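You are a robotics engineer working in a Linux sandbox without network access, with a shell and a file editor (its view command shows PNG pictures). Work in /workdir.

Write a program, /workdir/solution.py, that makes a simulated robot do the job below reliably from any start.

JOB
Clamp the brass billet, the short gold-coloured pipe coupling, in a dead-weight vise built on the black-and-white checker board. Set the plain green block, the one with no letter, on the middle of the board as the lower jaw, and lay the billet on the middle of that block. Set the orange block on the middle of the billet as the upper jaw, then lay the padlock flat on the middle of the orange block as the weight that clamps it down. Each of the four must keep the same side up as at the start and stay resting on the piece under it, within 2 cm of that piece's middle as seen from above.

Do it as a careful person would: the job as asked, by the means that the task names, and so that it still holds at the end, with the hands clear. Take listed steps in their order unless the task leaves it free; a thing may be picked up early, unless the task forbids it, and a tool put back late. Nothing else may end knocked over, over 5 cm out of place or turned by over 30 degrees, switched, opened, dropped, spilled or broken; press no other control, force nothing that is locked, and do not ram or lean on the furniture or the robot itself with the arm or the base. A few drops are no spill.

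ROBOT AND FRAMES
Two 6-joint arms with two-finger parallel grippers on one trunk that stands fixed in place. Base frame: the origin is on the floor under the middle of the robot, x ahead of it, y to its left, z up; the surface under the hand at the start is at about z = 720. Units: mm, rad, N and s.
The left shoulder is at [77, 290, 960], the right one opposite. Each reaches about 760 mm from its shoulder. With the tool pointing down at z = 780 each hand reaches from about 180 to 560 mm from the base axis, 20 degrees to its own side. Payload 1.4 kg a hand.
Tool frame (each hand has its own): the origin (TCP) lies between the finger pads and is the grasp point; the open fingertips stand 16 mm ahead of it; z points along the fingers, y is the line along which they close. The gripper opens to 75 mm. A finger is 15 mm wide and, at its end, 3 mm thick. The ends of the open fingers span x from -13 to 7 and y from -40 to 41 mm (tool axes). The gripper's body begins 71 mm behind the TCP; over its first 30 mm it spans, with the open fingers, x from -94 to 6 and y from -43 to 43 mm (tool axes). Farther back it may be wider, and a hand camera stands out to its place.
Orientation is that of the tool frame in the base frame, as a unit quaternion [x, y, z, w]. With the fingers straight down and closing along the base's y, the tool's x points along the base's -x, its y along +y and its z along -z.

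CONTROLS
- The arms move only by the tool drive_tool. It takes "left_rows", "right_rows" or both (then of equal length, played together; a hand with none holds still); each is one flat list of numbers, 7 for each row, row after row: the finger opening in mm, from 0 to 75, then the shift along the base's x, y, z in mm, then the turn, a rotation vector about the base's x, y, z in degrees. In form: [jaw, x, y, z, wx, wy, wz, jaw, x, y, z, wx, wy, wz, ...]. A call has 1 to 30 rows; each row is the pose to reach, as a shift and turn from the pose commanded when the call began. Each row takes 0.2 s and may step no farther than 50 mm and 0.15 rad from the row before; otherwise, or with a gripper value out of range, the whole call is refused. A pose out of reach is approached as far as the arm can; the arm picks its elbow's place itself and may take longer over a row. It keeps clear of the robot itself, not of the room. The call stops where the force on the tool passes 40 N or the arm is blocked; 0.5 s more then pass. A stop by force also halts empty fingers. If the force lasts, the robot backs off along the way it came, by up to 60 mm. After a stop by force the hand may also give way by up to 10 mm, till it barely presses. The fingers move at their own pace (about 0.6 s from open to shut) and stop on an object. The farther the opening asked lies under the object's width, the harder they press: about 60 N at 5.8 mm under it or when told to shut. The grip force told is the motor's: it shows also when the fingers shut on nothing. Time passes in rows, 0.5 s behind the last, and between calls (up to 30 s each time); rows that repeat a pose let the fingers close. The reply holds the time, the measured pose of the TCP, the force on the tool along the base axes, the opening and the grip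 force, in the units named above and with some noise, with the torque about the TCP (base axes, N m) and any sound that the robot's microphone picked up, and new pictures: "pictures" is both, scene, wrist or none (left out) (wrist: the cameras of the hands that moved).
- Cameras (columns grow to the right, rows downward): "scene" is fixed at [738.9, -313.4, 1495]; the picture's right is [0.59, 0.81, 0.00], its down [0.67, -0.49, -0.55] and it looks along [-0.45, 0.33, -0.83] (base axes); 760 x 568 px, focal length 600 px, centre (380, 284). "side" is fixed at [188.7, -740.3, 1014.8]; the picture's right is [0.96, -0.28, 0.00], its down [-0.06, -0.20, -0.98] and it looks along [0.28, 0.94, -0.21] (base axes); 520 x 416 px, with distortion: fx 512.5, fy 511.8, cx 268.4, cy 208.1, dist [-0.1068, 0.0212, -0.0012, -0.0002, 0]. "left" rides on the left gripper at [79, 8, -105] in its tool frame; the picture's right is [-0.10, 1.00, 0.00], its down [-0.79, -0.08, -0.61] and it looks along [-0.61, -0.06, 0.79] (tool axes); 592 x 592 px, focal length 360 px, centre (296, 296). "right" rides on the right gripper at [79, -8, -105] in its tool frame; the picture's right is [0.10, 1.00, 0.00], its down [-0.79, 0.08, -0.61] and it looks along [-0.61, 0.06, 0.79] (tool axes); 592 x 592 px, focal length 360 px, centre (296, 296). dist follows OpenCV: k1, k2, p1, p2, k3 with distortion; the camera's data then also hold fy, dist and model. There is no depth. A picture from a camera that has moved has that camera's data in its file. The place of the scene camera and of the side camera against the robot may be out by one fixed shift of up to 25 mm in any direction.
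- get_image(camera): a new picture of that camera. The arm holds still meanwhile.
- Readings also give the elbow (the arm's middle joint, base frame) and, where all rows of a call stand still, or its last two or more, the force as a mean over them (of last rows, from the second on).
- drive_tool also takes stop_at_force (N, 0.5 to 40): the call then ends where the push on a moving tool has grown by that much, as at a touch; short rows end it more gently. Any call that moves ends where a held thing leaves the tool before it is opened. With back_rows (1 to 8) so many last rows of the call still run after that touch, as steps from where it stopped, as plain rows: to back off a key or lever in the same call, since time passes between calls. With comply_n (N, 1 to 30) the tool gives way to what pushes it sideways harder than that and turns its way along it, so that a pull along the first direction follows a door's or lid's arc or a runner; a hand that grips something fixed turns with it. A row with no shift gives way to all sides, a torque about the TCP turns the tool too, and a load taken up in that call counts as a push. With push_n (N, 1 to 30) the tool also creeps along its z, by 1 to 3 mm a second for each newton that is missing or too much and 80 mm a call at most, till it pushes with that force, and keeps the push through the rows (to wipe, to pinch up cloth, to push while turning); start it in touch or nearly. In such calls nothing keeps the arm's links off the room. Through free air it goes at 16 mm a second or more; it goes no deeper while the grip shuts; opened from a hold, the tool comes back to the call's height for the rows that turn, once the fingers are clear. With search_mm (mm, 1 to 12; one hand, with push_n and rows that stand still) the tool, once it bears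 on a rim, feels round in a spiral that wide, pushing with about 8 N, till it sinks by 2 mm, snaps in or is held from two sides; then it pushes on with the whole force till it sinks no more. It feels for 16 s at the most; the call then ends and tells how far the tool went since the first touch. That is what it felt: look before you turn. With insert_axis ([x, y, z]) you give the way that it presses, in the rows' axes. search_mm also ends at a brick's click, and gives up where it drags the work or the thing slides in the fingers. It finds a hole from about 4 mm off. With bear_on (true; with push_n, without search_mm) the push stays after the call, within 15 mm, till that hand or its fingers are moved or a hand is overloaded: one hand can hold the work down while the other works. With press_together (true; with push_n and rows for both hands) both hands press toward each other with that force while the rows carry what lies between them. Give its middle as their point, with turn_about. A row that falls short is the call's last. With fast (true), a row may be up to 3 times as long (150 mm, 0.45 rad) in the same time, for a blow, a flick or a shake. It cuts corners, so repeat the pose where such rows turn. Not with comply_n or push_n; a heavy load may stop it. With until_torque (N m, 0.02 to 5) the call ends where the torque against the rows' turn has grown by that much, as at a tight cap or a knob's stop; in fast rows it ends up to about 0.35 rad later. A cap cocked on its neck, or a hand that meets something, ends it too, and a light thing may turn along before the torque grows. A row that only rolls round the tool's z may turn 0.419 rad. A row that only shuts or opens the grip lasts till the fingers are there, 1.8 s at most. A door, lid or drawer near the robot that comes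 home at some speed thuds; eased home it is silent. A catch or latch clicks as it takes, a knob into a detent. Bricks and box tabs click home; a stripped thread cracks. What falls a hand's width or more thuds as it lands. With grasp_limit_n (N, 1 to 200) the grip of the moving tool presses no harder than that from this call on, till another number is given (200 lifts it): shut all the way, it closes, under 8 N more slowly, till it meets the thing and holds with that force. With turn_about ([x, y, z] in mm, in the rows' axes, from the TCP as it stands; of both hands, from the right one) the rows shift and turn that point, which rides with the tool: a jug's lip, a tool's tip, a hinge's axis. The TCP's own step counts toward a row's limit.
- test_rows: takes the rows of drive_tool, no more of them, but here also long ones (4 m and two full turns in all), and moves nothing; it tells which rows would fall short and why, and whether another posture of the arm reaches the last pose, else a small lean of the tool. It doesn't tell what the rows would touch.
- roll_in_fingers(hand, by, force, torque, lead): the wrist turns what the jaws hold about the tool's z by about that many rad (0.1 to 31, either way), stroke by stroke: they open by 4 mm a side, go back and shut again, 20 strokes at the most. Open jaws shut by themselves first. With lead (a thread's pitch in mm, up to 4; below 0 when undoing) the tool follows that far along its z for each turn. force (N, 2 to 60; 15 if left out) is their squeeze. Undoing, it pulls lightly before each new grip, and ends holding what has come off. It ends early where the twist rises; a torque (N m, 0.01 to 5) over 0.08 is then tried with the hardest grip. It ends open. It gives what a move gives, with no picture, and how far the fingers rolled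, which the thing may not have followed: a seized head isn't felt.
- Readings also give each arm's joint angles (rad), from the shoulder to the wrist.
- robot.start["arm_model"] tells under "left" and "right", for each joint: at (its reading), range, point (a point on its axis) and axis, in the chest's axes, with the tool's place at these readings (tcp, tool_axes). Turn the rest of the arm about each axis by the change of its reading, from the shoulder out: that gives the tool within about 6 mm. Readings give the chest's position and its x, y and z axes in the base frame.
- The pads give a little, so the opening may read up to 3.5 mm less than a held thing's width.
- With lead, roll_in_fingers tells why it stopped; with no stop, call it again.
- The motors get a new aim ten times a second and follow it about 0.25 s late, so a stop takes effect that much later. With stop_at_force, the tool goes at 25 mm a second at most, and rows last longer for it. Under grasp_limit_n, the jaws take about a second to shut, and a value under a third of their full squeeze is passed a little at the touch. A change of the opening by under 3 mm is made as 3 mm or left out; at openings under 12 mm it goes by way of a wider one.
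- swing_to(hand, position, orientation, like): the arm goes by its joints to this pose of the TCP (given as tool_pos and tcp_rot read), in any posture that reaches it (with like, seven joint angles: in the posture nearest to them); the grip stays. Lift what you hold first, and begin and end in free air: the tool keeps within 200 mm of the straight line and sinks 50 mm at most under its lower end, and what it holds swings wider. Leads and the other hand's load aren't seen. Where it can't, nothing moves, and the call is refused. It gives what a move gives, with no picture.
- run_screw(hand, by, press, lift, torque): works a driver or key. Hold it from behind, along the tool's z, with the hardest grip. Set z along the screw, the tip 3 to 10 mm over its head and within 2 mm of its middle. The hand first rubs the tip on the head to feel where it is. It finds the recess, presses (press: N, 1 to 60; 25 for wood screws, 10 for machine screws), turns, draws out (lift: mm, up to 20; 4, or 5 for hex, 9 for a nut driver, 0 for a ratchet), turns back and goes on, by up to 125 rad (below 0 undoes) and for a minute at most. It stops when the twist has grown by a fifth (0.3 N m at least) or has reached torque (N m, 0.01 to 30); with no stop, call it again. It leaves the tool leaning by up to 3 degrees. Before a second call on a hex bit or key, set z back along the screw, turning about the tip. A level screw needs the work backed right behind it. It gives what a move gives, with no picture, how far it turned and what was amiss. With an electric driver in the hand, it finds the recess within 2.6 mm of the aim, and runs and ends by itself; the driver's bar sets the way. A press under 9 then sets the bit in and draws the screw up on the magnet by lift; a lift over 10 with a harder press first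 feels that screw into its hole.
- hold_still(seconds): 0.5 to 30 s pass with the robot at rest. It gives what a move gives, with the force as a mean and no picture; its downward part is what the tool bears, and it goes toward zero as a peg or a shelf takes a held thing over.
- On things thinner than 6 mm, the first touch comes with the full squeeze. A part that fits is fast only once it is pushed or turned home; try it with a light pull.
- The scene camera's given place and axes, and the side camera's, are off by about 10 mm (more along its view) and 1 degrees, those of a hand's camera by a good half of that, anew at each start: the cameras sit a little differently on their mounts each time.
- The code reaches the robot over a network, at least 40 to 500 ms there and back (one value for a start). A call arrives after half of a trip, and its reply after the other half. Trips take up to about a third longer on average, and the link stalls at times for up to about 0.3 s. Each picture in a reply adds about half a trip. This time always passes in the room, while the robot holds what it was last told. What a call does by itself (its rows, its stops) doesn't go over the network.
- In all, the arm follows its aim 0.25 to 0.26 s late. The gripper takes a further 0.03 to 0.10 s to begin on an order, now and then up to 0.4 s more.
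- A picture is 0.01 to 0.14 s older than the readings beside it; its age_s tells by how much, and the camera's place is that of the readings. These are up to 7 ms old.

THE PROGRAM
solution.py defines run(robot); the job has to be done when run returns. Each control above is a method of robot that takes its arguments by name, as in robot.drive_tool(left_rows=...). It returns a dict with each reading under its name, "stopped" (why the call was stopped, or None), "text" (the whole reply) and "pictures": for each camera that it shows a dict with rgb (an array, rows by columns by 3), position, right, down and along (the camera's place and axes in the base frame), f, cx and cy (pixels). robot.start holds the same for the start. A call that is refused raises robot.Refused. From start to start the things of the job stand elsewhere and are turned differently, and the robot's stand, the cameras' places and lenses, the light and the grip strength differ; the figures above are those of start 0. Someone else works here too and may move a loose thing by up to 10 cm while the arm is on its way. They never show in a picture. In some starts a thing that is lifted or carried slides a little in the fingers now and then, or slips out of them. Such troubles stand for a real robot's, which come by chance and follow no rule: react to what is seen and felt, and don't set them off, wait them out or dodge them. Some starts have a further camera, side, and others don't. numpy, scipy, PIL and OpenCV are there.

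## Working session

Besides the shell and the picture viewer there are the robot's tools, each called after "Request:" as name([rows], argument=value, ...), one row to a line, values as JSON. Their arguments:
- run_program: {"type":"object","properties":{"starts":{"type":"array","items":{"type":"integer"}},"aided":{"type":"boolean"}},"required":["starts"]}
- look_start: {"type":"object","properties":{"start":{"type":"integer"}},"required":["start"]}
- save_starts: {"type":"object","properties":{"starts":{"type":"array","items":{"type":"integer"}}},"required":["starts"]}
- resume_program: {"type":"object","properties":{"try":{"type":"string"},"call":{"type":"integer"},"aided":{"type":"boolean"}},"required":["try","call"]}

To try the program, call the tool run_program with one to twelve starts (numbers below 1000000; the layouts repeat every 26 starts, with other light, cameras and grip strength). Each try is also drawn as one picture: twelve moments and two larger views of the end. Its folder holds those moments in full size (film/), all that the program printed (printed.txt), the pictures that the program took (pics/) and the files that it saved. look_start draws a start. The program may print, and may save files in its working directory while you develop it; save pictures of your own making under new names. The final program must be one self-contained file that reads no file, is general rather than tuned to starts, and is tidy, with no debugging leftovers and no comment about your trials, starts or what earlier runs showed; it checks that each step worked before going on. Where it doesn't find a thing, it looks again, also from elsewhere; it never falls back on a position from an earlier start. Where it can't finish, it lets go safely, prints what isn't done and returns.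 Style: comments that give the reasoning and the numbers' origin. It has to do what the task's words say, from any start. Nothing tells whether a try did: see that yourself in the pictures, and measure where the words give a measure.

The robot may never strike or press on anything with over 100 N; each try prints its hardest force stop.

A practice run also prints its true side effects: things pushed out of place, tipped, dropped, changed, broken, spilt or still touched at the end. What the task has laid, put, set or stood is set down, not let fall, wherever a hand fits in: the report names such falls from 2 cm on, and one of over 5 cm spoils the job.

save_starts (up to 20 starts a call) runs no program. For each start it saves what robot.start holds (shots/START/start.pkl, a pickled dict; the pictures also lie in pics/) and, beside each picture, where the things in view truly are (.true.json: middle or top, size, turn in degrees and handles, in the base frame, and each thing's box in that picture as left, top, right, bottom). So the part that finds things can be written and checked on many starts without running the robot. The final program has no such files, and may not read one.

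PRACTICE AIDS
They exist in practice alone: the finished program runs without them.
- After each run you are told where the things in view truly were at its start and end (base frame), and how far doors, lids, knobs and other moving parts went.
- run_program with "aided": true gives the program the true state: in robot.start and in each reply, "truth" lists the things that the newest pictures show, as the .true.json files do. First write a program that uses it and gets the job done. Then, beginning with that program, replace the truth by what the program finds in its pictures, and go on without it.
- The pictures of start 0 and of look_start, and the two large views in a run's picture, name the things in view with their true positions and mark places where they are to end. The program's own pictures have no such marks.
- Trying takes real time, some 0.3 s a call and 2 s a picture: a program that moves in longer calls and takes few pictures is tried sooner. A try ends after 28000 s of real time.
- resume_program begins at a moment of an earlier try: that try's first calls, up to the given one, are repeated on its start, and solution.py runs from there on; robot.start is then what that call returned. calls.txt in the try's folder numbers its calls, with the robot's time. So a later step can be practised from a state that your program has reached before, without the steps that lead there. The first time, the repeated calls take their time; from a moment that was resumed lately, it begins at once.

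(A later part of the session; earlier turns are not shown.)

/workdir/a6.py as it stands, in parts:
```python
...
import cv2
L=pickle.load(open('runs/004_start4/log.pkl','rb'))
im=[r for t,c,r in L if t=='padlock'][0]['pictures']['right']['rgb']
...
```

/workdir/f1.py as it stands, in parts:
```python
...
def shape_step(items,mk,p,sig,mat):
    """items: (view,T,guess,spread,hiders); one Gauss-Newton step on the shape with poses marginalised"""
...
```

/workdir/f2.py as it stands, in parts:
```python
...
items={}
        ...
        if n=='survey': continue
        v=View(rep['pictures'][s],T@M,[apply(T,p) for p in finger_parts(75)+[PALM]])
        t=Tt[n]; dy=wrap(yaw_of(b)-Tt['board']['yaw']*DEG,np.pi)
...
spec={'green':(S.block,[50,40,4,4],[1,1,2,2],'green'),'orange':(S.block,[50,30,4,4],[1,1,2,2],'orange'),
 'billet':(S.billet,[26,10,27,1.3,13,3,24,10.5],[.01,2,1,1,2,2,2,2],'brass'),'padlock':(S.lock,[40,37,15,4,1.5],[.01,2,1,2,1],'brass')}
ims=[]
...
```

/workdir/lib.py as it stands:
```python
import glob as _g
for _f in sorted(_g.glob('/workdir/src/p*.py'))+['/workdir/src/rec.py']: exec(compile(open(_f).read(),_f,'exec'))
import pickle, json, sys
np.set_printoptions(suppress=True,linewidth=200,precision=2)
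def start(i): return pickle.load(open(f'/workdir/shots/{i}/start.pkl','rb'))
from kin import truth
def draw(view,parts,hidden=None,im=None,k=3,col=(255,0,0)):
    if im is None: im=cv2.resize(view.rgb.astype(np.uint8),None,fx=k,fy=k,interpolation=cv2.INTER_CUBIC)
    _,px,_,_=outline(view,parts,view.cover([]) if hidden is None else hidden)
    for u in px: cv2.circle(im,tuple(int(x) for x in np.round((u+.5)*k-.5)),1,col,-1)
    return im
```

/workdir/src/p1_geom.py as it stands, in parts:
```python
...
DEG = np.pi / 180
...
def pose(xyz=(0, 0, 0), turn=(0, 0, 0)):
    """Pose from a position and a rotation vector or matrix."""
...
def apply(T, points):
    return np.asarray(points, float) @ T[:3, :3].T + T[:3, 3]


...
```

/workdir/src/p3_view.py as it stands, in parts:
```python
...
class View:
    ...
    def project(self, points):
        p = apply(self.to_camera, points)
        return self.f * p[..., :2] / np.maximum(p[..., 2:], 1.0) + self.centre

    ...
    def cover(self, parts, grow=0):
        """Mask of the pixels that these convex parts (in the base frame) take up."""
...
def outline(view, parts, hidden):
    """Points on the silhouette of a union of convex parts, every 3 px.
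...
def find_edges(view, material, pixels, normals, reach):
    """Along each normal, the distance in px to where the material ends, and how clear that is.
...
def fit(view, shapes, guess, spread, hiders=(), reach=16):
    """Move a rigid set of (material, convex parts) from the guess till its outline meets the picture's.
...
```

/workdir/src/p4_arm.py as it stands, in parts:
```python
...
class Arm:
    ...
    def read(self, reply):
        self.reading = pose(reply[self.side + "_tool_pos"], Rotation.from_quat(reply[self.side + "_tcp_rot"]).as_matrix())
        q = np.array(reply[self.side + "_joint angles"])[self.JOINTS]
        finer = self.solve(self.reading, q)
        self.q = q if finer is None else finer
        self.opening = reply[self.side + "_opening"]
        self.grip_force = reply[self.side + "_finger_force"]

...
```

View /workdir/viz/a.png

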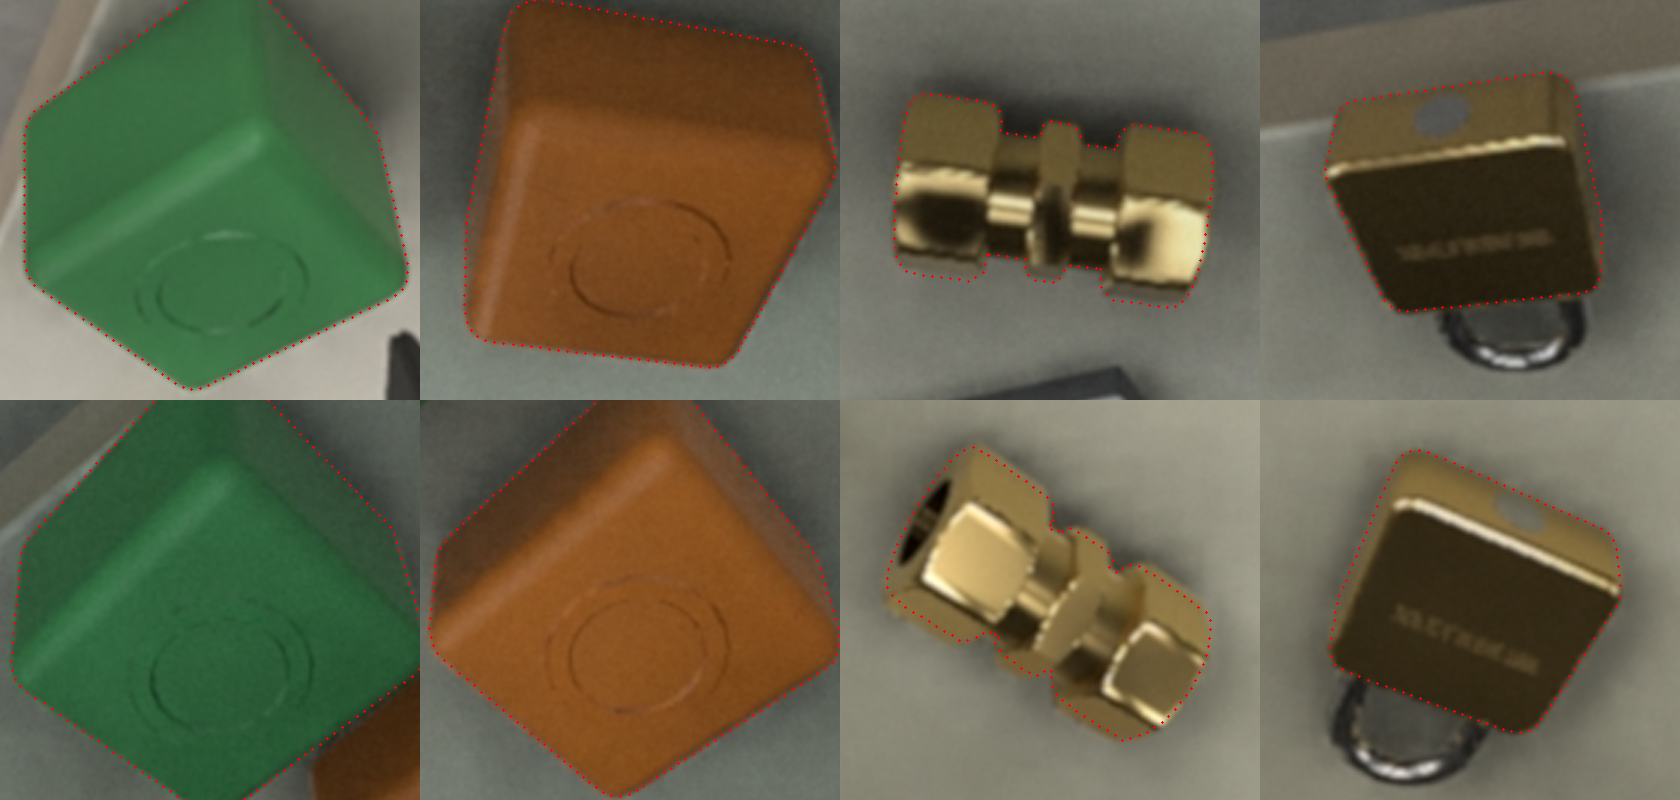

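```bash
cd /workdir; cat > f3.py <<'E'
src=open('f2.py').read(); exec(src[:src.index('ims=[]')])
mk,p,sig,mat=spec['billet']; p=np.array([26,10.7,27,1.5,13,3.3,24,10.5]); ims=[]
for k in(0,1,2,3,8,9,10,11):
    st,v,G=items['billet'][k]
    f=fit(v,[(mat,mk(p))],G,np.array([10,10,3,.5*DEG,.5*DEG,5*DEG]),v.fingers,26)
    im=cv2.resize(v.rgb.astype(np.uint8),None,fx=3.5,fy=3.5,interpolation=cv2.INTER_CUBIC)
    pts,px,nr,_=outline(v,[apply(f.T,x) for x in mk(p)],v.cover([])); m,c=find_edges(v,mat,px,nr,6)
    for u,n_,mm,cc in zip(px,nr,m,c):
        cv2.circle(im,tuple(int(x) for x in np.round((u+.5)*3.5-.5)),1,(255,0,0),-1)
        if cc>.5: cv2.circle(im,tuple(int(x) for x in np.round((u+mm*n_+.5)*3.5-.5)),1,(0,0,255),-1)
    c=(v.project(f.T[:3,3])*3.5).astype(int); ims.append(im[c[1]-180:c[1]+180,c[0]-220:c[0]+220])
cv2.imwrite('viz/a.png',np.vstack([np.hstack(ims[:4]),np.hstack(ims[4:])])[:,:,::-1])
E
python3 f3.py
```

```text
(no output)
```

View /workdir/viz/a.png

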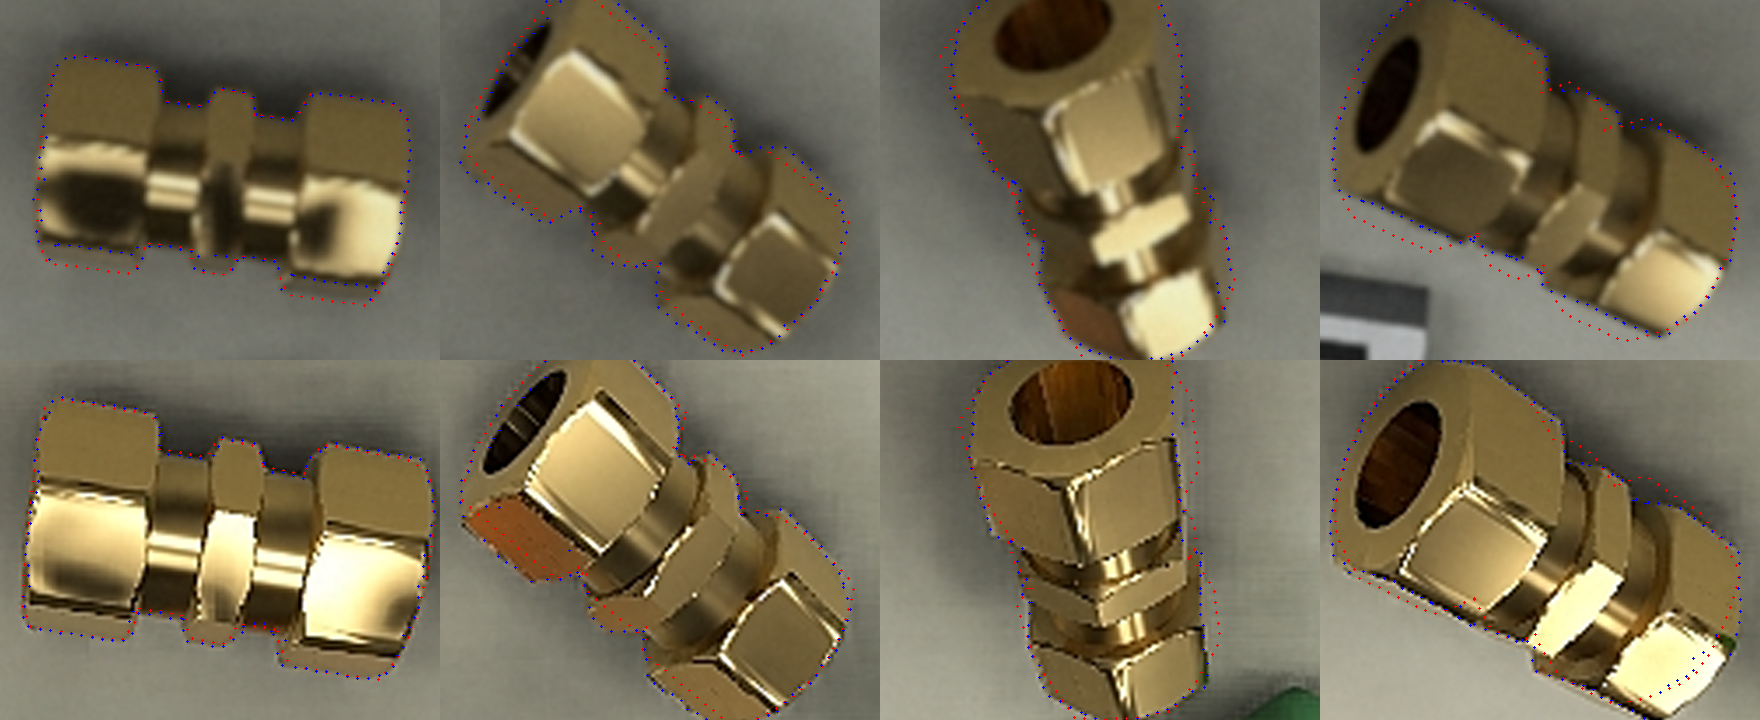

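```bash
cd /workdir; cat > f4.py <<'E'
src=open('f2.py').read(); exec(src[:src.index('ims=[]')])
mk,p,sig,mat=spec['billet']; p=np.array([26,10.7,27,1.5,13,3.3,24,10.5])
for roll in(0,10,20,30,40,50):
    F=[fit(v,[(mat,mk(p))],G@pose(turn=(roll*DEG,0,0)),np.array([10,10,3,.5*DEG,.5*DEG,5*DEG]),v.fingers,26) for st,v,G in items['billet']]
    print(roll,np.array([f.match for f in F]),np.mean([f.T[2,3] for f in F]))
it2=[(st,v,G@pose(turn=(30*DEG,0,0))) for st,v,G in items['billet']]; spread=np.array([10,10,3,.5*DEG,.5*DEG,5*DEG])
for it in range(5):
    F=[fit(v,[(mat,mk(p))],G,spread,v.fingers,26) for st,v,G in it2]
    p,r,sd=shape_step([(v,f.T,G,spread,v.fingers) for (st,v,G),f in zip(it2,F)],mk,p,sig,mat)
print(p,r,np.array([f.match for f in F]),np.array([f.T[2,3] for f in F]))
K=pickle.load(open('runs/004_start4/log.pkl','rb')); X=[r['pictures']['right']['rgb'] for t,c,r in K if t=='billet']; Y=[r['pictures']['right']['rgb'] for t,c,r in K if t=='padlock']
a=cv2.resize(X[4][190:320,230:350],None,fx=4,fy=4,interpolation=cv2.INTER_CUBIC); b=cv2.resize(Y[4][300:378,270:342],(480,520),interpolation=cv2.INTER_CUBIC)
c=cv2.resize(start(0)['pictures']['side']['rgb'][255:294,250:286],(480,520),interpolation=cv2.INTER_CUBIC)
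cv2.imwrite('viz/a.png',np.hstack([a,b,c])[:,:,::-1])
E
python3 f4.py
```

```text
0 [0.85 0.53 0.67 0.56 0.86 0.64 0.62 0.51 0.93 0.59 0.54 0.49 0.85 0.53 0.62 0.52] 733.4912194431906
10 [0.65 0.67 0.69 0.57 0.53 0.68 0.6  0.55 0.74 0.76 0.54 0.57 0.72 0.64 0.76 0.61] 733.1456042544027
20 [0.9  0.81 0.8  0.78 0.67 0.86 0.71 0.71 0.74 0.84 0.63 0.71 0.85 0.8  0.84 0.73] 733.0231836777881
30 [0.8  0.87 0.89 0.95 0.89 0.95 0.87 0.9  0.97 0.86 0.87 0.76 0.89 0.85 0.94 0.94] 733.538045120661
40 [0.87 0.83 0.83 0.58 0.9  0.83 0.82 0.6  0.92 0.89 0.75 0.52 0.94 0.87 0.86 0.61] 733.2046540165749
50 [0.88 0.66 0.65 0.53 0.87 0.6  0.62 0.53 0.93 0.6  0.58 0.43 0.93 0.73 0.65 0.53] 733.6654613159099
[26.   10.61 26.75  1.18 13.34  3.43 24.13 10.63] 0.31526933899312215 [0.8  0.85 0.88 0.94 0.89 0.95 0.86 0.94 0.95 0.87 0.89 0.79 0.87 0.84 0.96 0.94] [732.23 732.03 732.26 731.97 734.08 732.12 734.09 733.74 734.07 734.08 733.19 733.5  734.54 734.4  733.81 733.9 ]
```

View /workdir/viz/a.png

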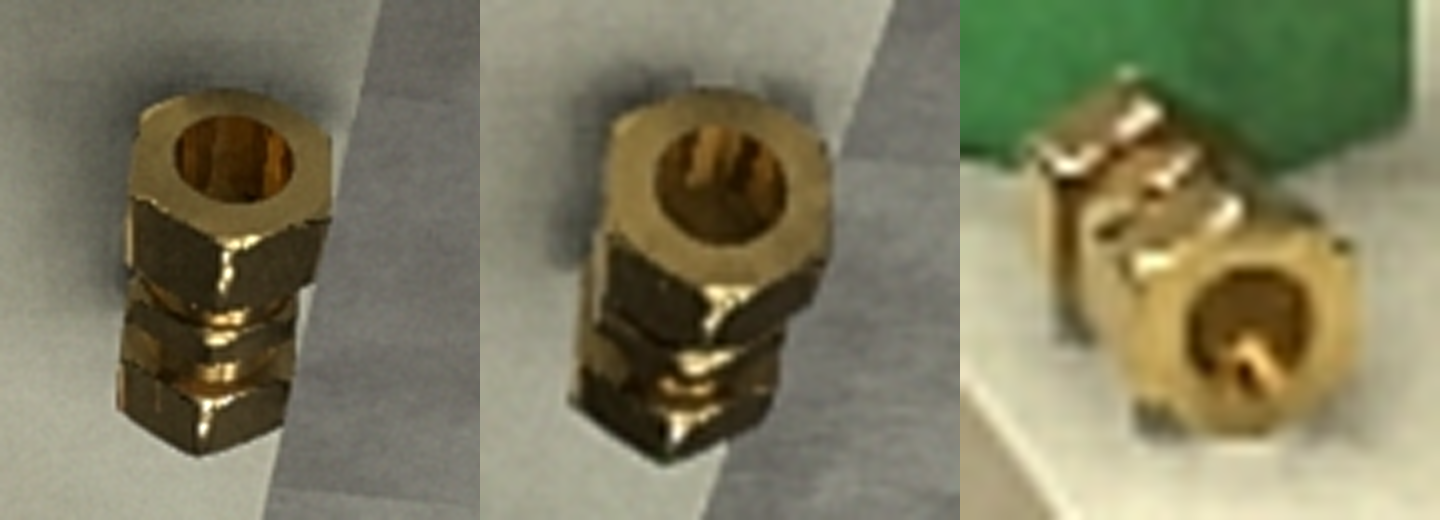

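```bash
cd /workdir; cat src/p1_geom.py src/p2_shapes.py src/p3_view.py
```

```text
import itertools

import cv2
import numpy as np
from scipy.optimize import least_squares
from scipy.spatial.transform import Rotation

DEG = np.pi / 180
UP = np.array([0.0, 0.0, 1.0])
TABLE = 720.0


# ---------------------------------------------------------------- poses (4 x 4 matrices, mm)

def pose(xyz=(0, 0, 0), turn=(0, 0, 0)):
    """Pose from a position and a rotation vector or matrix."""
    T = np.eye(4)
    turn = np.asarray(turn, float)
    T[:3, :3] = turn if turn.ndim == 2 else cv2.Rodrigues(turn)[0]
    T[:3, 3] = xyz
    return T


def inv(T):
    return pose(-T[:3, :3].T @ T[:3, 3], T[:3, :3].T)


def apply(T, points):
    return np.asarray(points, float) @ T[:3, :3].T + T[:3, 3]


def rotvec(R):
    return Rotation.from_matrix(R).as_rotvec()


def nearest_rotation(M):
    u, _, vt = np.linalg.svd(M)
    return u @ vt


def difference(A, B):
    """Shift and turn, in base axes, that take pose B to pose A."""
    return np.r_[A[:3, 3] - B[:3, 3], rotvec(A[:3, :3] @ B[:3, :3].T)]


def moved(T, step):
    """T shifted by step[:3] and turned about its own origin by step[3:], in base axes."""
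    step = np.r_[step, 0, 0, 0][:6].astype(float)
    return pose(T[:3, 3] + step[:3], cv2.Rodrigues(step[3:])[0] @ T[:3, :3])


def level(xyz, yaw):
    return pose(xyz, (0, 0, yaw))


def yaw_of(T):
    return np.arctan2(T[1, 0] - T[0, 1], T[0, 0] + T[1, 1])


def lean_of(T):
    return np.arccos(np.clip(T[2, 2], -1, 1))


def wrap(angle, period=2 * np.pi):
    return (angle + period / 2) % period - period / 2


def tool_axes(yaw, tilt):
    """Fingers down, then tipped forward by tilt, forward being the heading yaw; they close level."""
    return cv2.Rodrigues(UP * yaw)[0] @ cv2.Rodrigues(np.array([0, -tilt, 0.0]))[0] @ np.diag([-1.0, 1, -1])


# ---------------------------------------------------------------- shapes (unions of convex parts)

def rounded_box(size, corner, edge):
    """Box about the origin, its upright edges rounded by corner and the others by edge."""
    x, y, z = np.array(size) / 2
    points = []
    for a, b in itertools.product(np.linspace(0, np.pi / 2, 5), np.linspace(0, np.pi / 2, 4)):
        r = corner - edge + edge * np.cos(b)
        points.append([x - corner + r * np.cos(a), y - corner + r * np.sin(a), z - edge + edge * np.sin(b)])
    return np.concatenate([np.array(points) * s for s in itertools.product((-1, 1), repeat=3)])


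def box_corners(low, high):
    return np.array(list(itertools.product(*zip(low, high))), float)


def finger_parts(opening):
    """Tip and root of both fingers in the tool frame, measured in the hand cameras' pictures."""
    knee = [[6.5, 7.7, -11.5], [6.5, 0, -11.5], [-4.5, 0, 16]]
    tip = np.array(knee + [[6.5, 0, 16], [6.5, 2.7, 16], [-3, 2.7, 16]])
    root = np.array(knee + [[6.5, 25.9, -55], [6.5, 0, -55], [-64, 0, -55]])
    return [(part + [0, opening / 2, 0]) * [1, side, 1] for side in (1, -1) for part in (tip, root)]


# What the hand camera sees of the fingers' bases and the gripper's body.
PALM = box_corners((-94, -70, -100), (8, 70, -50))


# ---------------------------------------------------------------- pictures

class View:
    """A picture with its camera's pose, and how much each pixel looks like each material."""

    def __init__(self, picture, camera, fingers=()):
        self.camera, self.to_camera = camera, inv(camera)
        self.f = picture["f"]
        self.centre = np.array([picture["cx"], picture["cy"]]) - 0.5
        self.rgb = picture["rgb"].astype(np.float32)
        self.grey = self.rgb.mean(axis=2)
        self.fingers = list(fingers)
        # Logarithms of colour ratios don't depend on brightness, and the pale table gives
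        # the camera's colour cast. As (red/green, green/blue), green paint then lies near
        # (-0.55, 0.37), orange paint near (0.48, 0.6), brass near (0.15, 0.35).
        log = np.log(cv2.GaussianBlur(self.rgb, (0, 0), 0.7) + 10)
        rg, gb = log[..., 0] - log[..., 1], log[..., 1] - log[..., 2]
        pale = (self.grey >= np.percentile(self.grey, 60)) & (np.hypot(rg, gb) < 0.3)
        rg, gb = rg - np.median(rg[pale]), gb - np.median(gb[pale])
        self.white = float(np.median(self.grey[pale]))
        self.masks = {
            "green": ramp(-rg, 0.05, 0.45),
            "orange": ramp(rg, 0.2, 0.42),
            "brass": ramp(gb, 0.05, 0.3) * ramp(rg, -0.15, -0.02) * ramp(-rg, -0.42, -0.28),
            "bin": ramp(-rg - gb, 0.06, 0.18),
            "dark": ramp(-self.grey / self.white, -0.75, -0.35),
        }

    def project(self, points):
        p = apply(self.to_camera, points)
        return self.f * p[..., :2] / np.maximum(p[..., 2:], 1.0) + self.centre

    def on_plane(self, pixels, z):
        """Where the rays of these pixels meet the level plane at height z (NaN if they don't)."""
        xy = (np.asarray(pixels, float) - self.centre) / self.f
        ray = np.concatenate([xy, np.ones_like(xy[..., :1])], axis=-1) @ self.camera[:3, :3].T
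        drop = np.where(ray[..., 2:] < -0.03, ray[..., 2:], np.nan)
        return self.camera[:3, 3] + ray * (z - self.camera[2, 3]) / drop

    def within(self, pixels, margin=0):
        size = np.array(self.grey.shape[::-1])
        return np.all((pixels >= margin) & (pixels <= size - 1 - margin), axis=-1)

    def cover(self, parts, grow=0):
        """Mask of the pixels that these convex parts (in the base frame) take up."""
        mask = np.zeros(self.grey.shape, np.uint8)
        for part in parts:
            if apply(self.to_camera, part)[:, 2].min() > 5:
                hull = cv2.convexHull(np.round(self.project(part) * 8).astype(np.int32))
                cv2.fillConvexPoly(mask, hull, 1, shift=3)
        return cv2.dilate(mask, np.ones((2 * grow + 1,) * 2, np.uint8)) if grow else mask


def ramp(x, low, high):
    return np.clip((x - low) / (high - low), 0, 1).astype(np.float32)


def sample(image, pixels):
    xy = np.atleast_3d(pixels).astype(np.float32) if pixels.ndim == 3 else pixels[None].astype(np.float32)
    values = cv2.remap(image, xy, None, cv2.INTER_LINEAR, borderMode=cv2.BORDER_REPLICATE)
    return values if pixels.ndim == 3 else values[0]


def outline(view, parts, hidden):
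    """Points on the silhouette of a union of convex parts, every 3 px.

    Gives them in space and in the picture, their outward normals, and the share of the
    silhouette that is neither hidden nor out of the picture.
    """
    rims, hulls = [], []
    for part in parts:
        flat = view.project(part)
        ring = cv2.convexHull(flat.astype(np.float32), returnPoints=False)[:, 0]
        if cv2.contourArea(flat[ring].astype(np.float32), oriented=True) < 0:
            ring = ring[::-1]
        side = np.roll(flat[ring], -1, axis=0) - flat[ring]
        length = np.linalg.norm(side, axis=1) + 1e-9
        normal = np.c_[side[:, 1], -side[:, 0]] / length[:, None]
        run = np.r_[0, np.cumsum(length)]
        at = np.arange(1.5, run[-1], max(3.0, run[-1] / 400))
        k = np.searchsorted(run, at) - 1
        share = ((at - run[k]) / length[k])[:, None]
        rims.append((part[ring[k]] * (1 - share) + part[np.roll(ring, -1)[k]] * share, normal[k]))
        hulls.append((normal, np.sum(normal * flat[ring], axis=1)))
    points, normals = (np.concatenate(x) for x in zip(*rims))
    pixels = view.project(points)
    outer = np.ones(len(points), bool)
    for normal, offset in hulls:
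        outer &= ((pixels + 2.5 * normals) @ normal.T - offset).max(axis=1) > 0
    seen = outer & view.within(pixels, 4) & (apply(view.to_camera, points)[:, 2] > 20)
    if seen.any():
        seen &= sample(hidden, pixels) == 0
    return points[seen], pixels[seen], normals[seen], seen.sum() / max(outer.sum(), 1)


def find_edges(view, material, pixels, normals, reach):
    """Along each normal, the distance in px to where the material ends, and how clear that is.

    The material's mask picks the edge; the steepest change of colour beside it, which
    the mask's thresholds don't bias, then places it to a fraction of a pixel.
    """
    along = np.arange(-2 * reach - 10, 2 * reach + 11) * 0.5
    line = pixels[:, None] + along[None, :, None] * normals[:, None]
    kernel = np.r_[np.ones(7), 0, -np.ones(7)][None].astype(np.float32) / 7
    step = cv2.filter2D(sample(view.masks[material], line), -1, kernel)
    score = np.where(np.abs(along) <= reach, step - 0.25 * np.abs(along) / max(reach, 6), -9)
    rows, best = np.arange(len(pixels)), score.argmax(axis=1)
    colour = sample(view.rgb, line)
    slope = np.zeros_like(step)
    slope[:, 1:-1] = np.sum((colour[:, 2:] - colour[:, :-2]) ** 2, axis=2)
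    near = np.abs(along - along[best][:, None]) <= 1.5
    peak = np.where(near, slope, -1).argmax(axis=1)
    weight = np.where(np.abs(along - along[peak][:, None]) <= 1.0, slope, 0) + 1e-9
    return weight @ along / weight.sum(axis=1), ramp(step[rows, best], 0.1, 0.4)


class Fit:
    """A fitted pose. seen: share of the outline in view; match: share of that on an edge."""

    def __init__(self, T, seen=0.0, match=0.0):
        self.T, self.seen, self.match = T, seen, match


def fit(view, shapes, guess, spread, hiders=(), reach=16):
    """Move a rigid set of (material, convex parts) from the guess till its outline meets the picture's.

    spread holds the guess's standard deviations: shift in mm and turn in rad, in base axes.
    Later shapes may hide earlier ones, and hiders (convex parts in the base frame) hide all.
    """
    T, result = guess, Fit(guess)
    prior = np.diag(1 / np.square(spread))
    fixed = view.cover(hiders, 3)
    for radius in [r for r in (40, 40, 26, 26, 16, 16, 10, 10, 6, 6, 4, 3, 3, 3) if r <= reach]:
        hidden, found, seen = fixed, [], []
        for k, (material, parts) in reversed(list(enumerate(shapes))):
            parts = [apply(T, part) for part in parts]
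            points, pixels, normals, share = outline(view, parts, hidden)
            seen.append(share)
            if len(points):
                found.append((points, normals) + find_edges(view, material, pixels, normals, radius))
            if k:
                hidden = hidden | view.cover(parts, 3)
        if sum(len(f[0]) for f in found) < 10:
            return Fit(guess)
        points, normals, miss, clear = (np.concatenate(x) for x in zip(*found))
        p = apply(view.to_camera, points)
        pull = np.c_[normals, -np.sum(normals * p[:, :2], axis=1) / p[:, 2]] * view.f / p[:, 2:]
        pull = pull @ view.camera[:3, :3].T
        J = np.c_[pull, np.cross(points - T[:3, 3], pull)]
        step, drift = np.zeros(6), difference(guess, T)
        for scale in (radius / 2, radius / 3, radius / 4):
            weight = clear / (1 + ((miss - J @ step) / scale) ** 2) ** 2 / max(1.0, scale) ** 2
            step = np.linalg.solve(J.T @ (J * weight[:, None]) + prior, J.T @ (weight * miss) + prior @ drift)
        T = moved(T, step)
        result = Fit(T, max(seen), np.mean((np.abs(miss - J @ step) < 1.5) & (clear > 0.5)))
    return result
```

```bash
cd /workdir; cat src/p4_arm.py src/p5_board.py src/rec.py
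```

```text
# ---------------------------------------------------------------- one arm

class Trouble(Exception):
    """A step did not work; the caller looks again and tries anew."""


class Arm:
    """Kinematics and motion of one arm. All poses are true ones, not those that the motors read."""

    JOINTS = [0, 1, 3, 4, 5, 6]   # the third of the seven listed joints is fixed

    def __init__(self, robot, side):
        self.robot, self.side = robot, side
        model, chest = robot.start["arm_model"][side], np.array(robot.start["chest position"])
        self.zero = np.array(model["at"])[self.JOINTS]
        self.limits = np.array(model["range"])[self.JOINTS].T
        self.points = np.array(model["point"])[self.JOINTS] + chest
        self.axes = np.array(model["axis"])[self.JOINTS]
        self.axes /= np.linalg.norm(self.axes, axis=1)[:, None]
        self.tool_at_zero = pose(model["tcp"] + chest, nearest_rotation(np.array(model["tool_axes"]).T))
        self.base = self.points[0, :2]
        self.errors = np.zeros(9)   # six joint offsets, and the sag of the three joints that bear the arm
        # Each joint stops short of its command by a bias and, against its motion, a lag of
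        # about half a degree. A Kalman filter for each joint keeps learning both.
        self.friction = np.c_[np.zeros(6), np.array([0.3, 0.65, 0.6, 0.5, 0.3, 0.4]) * DEG]
        self.doubt = np.tile(np.eye(2) * (0.3 * DEG) ** 2, (6, 1, 1))
        self.lead = np.zeros(6)
        self.jaw = 75.0
        self.read(robot.start)
        self.command = self.reading
        self.mount = inv(self.reading) @ camera_pose(robot.start["pictures"][side])

    def chain(self, q):
        """The tool's pose, and a point on each joint's axis and its direction."""
        R, t, points, axes = np.eye(3), np.zeros(3), [], []
        for point, axis, angle in zip(self.points, self.axes, q - self.zero):
            points.append(R @ point + t)
            axes.append(R @ axis)
            R = R @ cv2.Rodrigues(axis * angle)[0]
            t = points[-1] - R @ point
        return pose(t, R) @ self.tool_at_zero, np.array(points), np.array(axes)

    def solve(self, T, q):
        """Joint angles for the tool pose T, by damped Newton steps from q; None if out of reach."""
        for _ in range(30):
            now, points, axes = self.chain(q)
            turn = cv2.Rodrigues(T[:3, :3] @ now[:3, :3].T)[0][:, 0]
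            miss = np.r_[T[:3, 3] - now[:3, 3], 200 * turn]
            if miss @ miss < 1e-3:
                return q
            J = np.vstack([np.cross(axes, now[:3, 3] - points).T, 200 * axes.T])
            step = np.linalg.solve(J.T @ J + 20 * np.eye(6), J.T @ miss)
            q = np.clip(q + step * min(1.0, 0.5 / np.abs(step).max()), *self.limits)
        return None

    def heading(self, point):
        return np.arctan2(point[1] - self.base[1], point[0] - self.base[0])

    def posture(self, T):
        """Joint angles for T, or None where they would lie at a joint's end or the elbow is near straight."""
        if np.linalg.norm(apply(T, [-43, 0, -166]) - self.points[1]) > 620:
            return None
        turn = self.heading(apply(T, [-43, 0, -166])) * self.axes[0, 2]
        q = self.solve(T, np.array([turn, 0.7, 1.4, 0.7, np.pi / 2, 0.0]))
        if q is None:
            return None
        read = q - self.error(q, self.errors)
        roomy = np.all((read > self.limits[0] + 0.05) & (read < self.limits[1] - 0.05))
        # The elbow is straight at 0.24 rad; near that, friction's dead band grows large at the tool.
        return q if roomy and min(q[2], read[2]) > 0.55 else None

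    def error(self, q, errors):
        """True minus read joint angles. The sag goes with the tool's lever about the joint."""
        T, points, axes = self.chain(q)
        lever = np.sum(np.cross(UP, T[:3, 3] - points[1:4]) * axes[1:4], axis=1) / 500
        return errors[:6] + np.r_[0, errors[6:] * lever, 0, 0]

    def true_pose(self, q, errors):
        return self.chain(q + self.error(q, errors))[0]

    def read(self, reply):
        self.reading = pose(reply[self.side + "_tool_pos"], Rotation.from_quat(reply[self.side + "_tcp_rot"]).as_matrix())
        q = np.array(reply[self.side + "_joint angles"])[self.JOINTS]
        finer = self.solve(self.reading, q)
        self.q = q if finer is None else finer
        self.opening = reply[self.side + "_opening"]
        self.grip_force = reply[self.side + "_finger_force"]

    @property
    def tool(self):
        return self.true_pose(self.q, self.errors)

    def drive(self, commands, jaws):
        """Send poses in the motors' terms, 30 rows to a call. Tells whether all were run through."""
        for k in range(0, len(commands), 30):
            rows = []
            for T, jaw in zip(commands[k:k + 30], jaws[k:k + 30]):
                step = difference(T, self.command)
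                rows += [float(x) for x in (jaw, *step[:3], *step[3:] / DEG)]
            reply = self.robot.drive_tool(**{self.side + "_rows": rows}, pictures="none")
            self.read(reply)
            self.command, self.jaw = T, jaw
            if reply["stopped"] or "out of reach" in reply["text"]:
                self.command, self.lead = self.reading, np.zeros(6)
                self.expect_new_load()
                return False
        return True

    def expect_new_load(self):
        self.doubt[:, 0, 0] += (0.5 * DEG) ** 2

    def follow(self, path, pace=28.0, learn=True):
        """Move through these poses at up to pace mm a row, each joint led by its friction's lag."""
        q = self.q + self.error(self.q, self.errors)
        commands = []
        for T in timed([self.tool] + list(path), pace):
            ahead = self.solve(T, q)
            if ahead is None:
                raise Trouble("a pose is out of reach")
            # The lead changes sides once a joint has to turn back by 0.1 degrees.
            self.lead = np.clip(self.lead + (ahead - q) / (0.05 * DEG), -1, 1)
            q = ahead
            aim = q - self.error(q, self.errors) + self.friction[:, 0] + self.friction[:, 1] * self.lead
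            commands.append(self.chain(aim)[0])
        commands = within_row_limits([self.command] + commands) + commands[-1:]
        if not self.drive(commands, [self.jaw] * len(commands)):
            raise Trouble(f"the {self.side} arm was stopped")
        if learn:
            self.learn_friction(aim - self.q)

    def learn_friction(self, shortfall):
        for j in np.flatnonzero(np.abs(self.lead) == 1):
            h = np.array([1, self.lead[j]])
            P = self.doubt[j] + np.diag([0.06 * DEG, 0.03 * DEG]) ** 2
            gain = P @ h / (h @ P @ h + (0.08 * DEG) ** 2)
            self.friction[j] += gain * np.clip(shortfall[j] - h @ self.friction[j], -DEG, DEG)
            self.friction[j, 1] = np.clip(self.friction[j, 1], 0.05 * DEG, 2 * DEG)
            self.doubt[j] = P - np.outer(gain, h @ P)

    def settle(self, T, tolerance=1.0):
        """Creep to T until the readings agree with it."""
        for _ in range(4):
            if np.linalg.norm(self.tool[:3, 3] - T[:3, 3]) <= tolerance:
                break
            self.follow([T], pace=6)

    def set_jaw(self, *openings):
        """Go through these openings, a row each, and wait for the fingers."""
        jaws = list(openings) + [openings[-1]] * 2
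        if not self.drive([self.command] * len(jaws), jaws):
            raise Trouble(f"the {self.side} gripper was stopped")

    def picture(self):
        """A picture after a still row, so that the arm is at rest and the readings fit it."""
        reply = self.robot.drive_tool(**{self.side + "_rows": [float(self.jaw)] + [0.0] * 6}, pictures="wrist")
        self.read(reply)
        return reply["pictures"][self.side]

    def look(self):
        return self.view(self.picture(), self.q)

    def view(self, picture, q):
        T = self.true_pose(q, self.errors)
        return View(picture, T @ self.mount, [apply(T, part) for part in finger_parts(self.opening) + [PALM]])

    def find_mount(self, pictures):
        """Correct the camera's place on the hand (some 5 mm off) by the open fingers' outline."""
        fits = [fit(View(picture, self.mount), [("dark", finger_parts(75.0))], np.eye(4),
                    [5, 5, 5] + [0.5 * DEG] * 3, [PALM + [4, 0, 8]], reach=40) for picture in pictures]
        steps = [difference(f.T, np.eye(4)) for f in fits if f.match > 0.7]
        if not steps:
            raise Trouble(f"the {self.side} camera does not show its fingers clearly")
        self.mount = inv(moved(np.eye(4), np.median(steps, axis=0))) @ self.mount


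def camera_pose(picture):
    return pose(picture["position"], nearest_rotation(np.array([picture[k] for k in ("right", "down", "along")]).T))


def between(A, B, share):
    return moved(A, difference(B, A) * share)


def span(A, B):
    """Length of a move in mm; a radian counts as 300 mm, which is the ratio of a row's limits."""
    step = difference(B, A)
    return max(np.linalg.norm(step[:3]), 300 * np.linalg.norm(step[3:]))


def timed(path, pace):
    """One pose a row along the path, starting and ending slowly so that the soft arm doesn't swing."""
    run = np.r_[0, np.cumsum([span(A, B) + 1e-6 for A, B in zip(path, path[1:])])]
    for count in itertools.count(1):
        k = np.arange(count)
        speeds = np.minimum(pace, np.minimum(5 * 2.0 ** np.minimum(k, 5), 1.5 * 2.0 ** np.minimum(k[::-1], 5)))
        if speeds.sum() >= run[-1]:
            break
    places = np.interp(np.cumsum(speeds) / speeds.sum() * run[-1], run, np.arange(len(path)))
    legs = np.minimum(places.astype(int), len(path) - 2)
    return [between(path[leg], path[leg + 1], place - leg) for leg, place in zip(legs, places)]


def within_row_limits(poses):
    """The poses after the first, with more put in where a step would be too long for a row."""
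    rows = []
    for A, B in zip(poses, poses[1:]):
        count = int(span(A, B) // 42) + 1
        rows += [between(A, B, (k + 1) / count) for k in range(count)]
    return rows


# ---------------------------------------------------------------- the board, and calibration on it

BOARD_SIZE = np.array([130.0, 100.0, 10.0])
BOARD_TOP = TABLE + BOARD_SIZE[2]
# Inner corners of the 8 x 6 squares of 14 mm that its label names. The pattern's middle is within
# 3 mm of the board's, and is taken for it.
BOARD_CORNERS = np.array([[14.0 * x, 14.0 * y, 0] for y in range(-2, 3) for x in range(-3, 4)])


def board_roughly(view):
    """Middle of the densest cluster of checker corners (saddles of brightness) on the table, or None."""
    g = cv2.GaussianBlur(view.grey / view.white, (0, 0), 1.6)
    saddle = cv2.Sobel(g, -1, 1, 1) ** 2 - cv2.Sobel(g, -1, 2, 0) * cv2.Sobel(g, -1, 0, 2)
    coloured = np.maximum.reduce([view.masks[m] for m in ("green", "orange", "brass")]) > 0.6
    barred = cv2.dilate(coloured.astype(np.uint8), np.ones((5, 5), np.uint8)) | view.cover(view.fingers, 12)
    peaks = (saddle == cv2.dilate(saddle, np.ones((5, 5), np.uint8))) & (saddle > 0.008) & (barred == 0)
    spots = view.on_plane(np.argwhere(peaks)[:, ::-1], BOARD_TOP)
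    spots = spots[in_work_area(spots)]
    if len(spots) < 12:
        return None
    near = np.linalg.norm(spots[:, None] - spots, axis=2) < 55
    best = near[near.sum(axis=1).argmax()]
    if best.sum() < 12:
        return None
    return spots[np.linalg.norm(spots - spots[best].mean(axis=0), axis=1) < 70].mean(axis=0)


def in_work_area(points):
    """Whether points lie where either hand could get at them."""
    return (points[..., 0] > 230) & (points[..., 0] < 720) & (np.abs(points[..., 1]) < 480)


def board_in_camera(view):
    """Pose of the pattern's middle in the camera's frame, z out of its face; None unless all of it shows."""
    big = cv2.resize(view.grey.astype(np.uint8), None, fx=2, fy=2, interpolation=cv2.INTER_CUBIC)
    found, corners = cv2.findChessboardCornersSB(big, (7, 5), flags=cv2.CALIB_CB_ACCURACY)
    if not found:
        return None
    corners = (corners.reshape(-1, 2) + 0.5) / 2 - 0.5
    K = np.array([[view.f, 0, view.centre[0]], [0, view.f, view.centre[1]], [0, 0, 1]])
    _, turn, shift = cv2.solvePnP(BOARD_CORNERS, corners, K, None, flags=cv2.SOLVEPNP_IPPE)
    _, turn, shift = cv2.solvePnP(BOARD_CORNERS, corners, K, None, turn, shift, True)
    if np.abs(cv2.projectPoints(BOARD_CORNERS, turn, shift, K, None)[0][:, 0] - corners).max() > 1.0:
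        return None
    T = pose(shift[:, 0], turn[:, 0])
    return T if T[:3, 2] @ T[:3, 3] < 0 else T @ pose(turn=(np.pi, 0, 0))


def fit_arm_errors(arms, sights):
    """Joint errors that make all sights (arm, read angles, board in camera) show one level board.

    Gives each arm's errors, the board's pose, and each sight's misfit in standard deviations.
    """
    def misfits(x):
        board, out = level([x[0], x[1], BOARD_TOP], x[2]), []
        for arm, q, seen in sights:
            k = 3 + 12 * arms.index(arm)
            T = arm.true_pose(q, x[k:k + 9]) @ arm.mount @ pose(turn=x[k + 9:k + 12]) @ seen
            # The joints' play leaves about 1 mm and 0.2 degrees. The pattern looks alike half turned.
            out.append(np.r_[T[:3, 3] - board[:3, 3], np.r_[T[:2, 2], wrap(yaw_of(T) - x[2], np.pi)] / (0.2 * DEG)])
        return np.array(out)

    arm, q, seen = sights[0]
    first = arm.true_pose(q, arm.errors) @ arm.mount @ seen
    spread = np.tile(np.r_[[2.5] * 6, [1.0] * 3, [0.3] * 3] * DEG, len(arms))
    x = least_squares(lambda x: np.r_[misfits(x).ravel(), x[3:] / spread],
                      np.r_[first[:2, 3], yaw_of(first), 0 * spread], x_scale=np.r_[10, 10, DEG, spread]).x
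    return x[3:].reshape(-1, 12), level([x[0], x[1], BOARD_TOP], x[2]), np.sqrt(np.mean(misfits(x) ** 2, axis=1))


def aimed(arm, point, yaw, elevation, distance, off_tool=16 * DEG):
    """Tool pose whose camera sees the point from this heading, elevation and distance.

    The line of sight is off_tool from the tool's z: 16 degrees is well clear of the fingertips (at 31).
    """
    T = pose(turn=tool_axes(yaw, np.pi / 2 - elevation - off_tool))
    sight = np.r_[np.cos(elevation) * np.array([np.cos(yaw), np.sin(yaw)]), -np.sin(elevation)]
    return moved(T, np.asarray(point) - distance * sight - apply(T, arm.mount[:3, 3]))


import pickle as _pickle
class Recorder:
    """Development only: keeps every reply."""
    def __init__(self, robot):
        self._r = robot; self.start = robot.start; self.Refused = robot.Refused; self.log = [("start", {}, robot.start)]
    def __getattr__(self, name):
        def call(**kw):
            reply = getattr(self._r, name)(**kw)
            self.log.append((name, kw, reply))
            return reply
        return call
    def save(self): _pickle.dump(self.log, open("log.pkl", "wb"))
def note(*a):
    with np.printoptions(suppress=True, precision=2, linewidth=200): print(*a, file=open("out.txt", "a"))
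def true_things(reply):
    T = {}
    for t in reply.get("truth", []):
        n = t["name"]
        if n == "toy block": n = {(50, 50, 40): "green", (50, 50, 30): "orange"}.get(tuple(t["size"]), n)
        T[{"checker board": "board", "brass coupling": "billet"}.get(n, n)] = t
    return T
```

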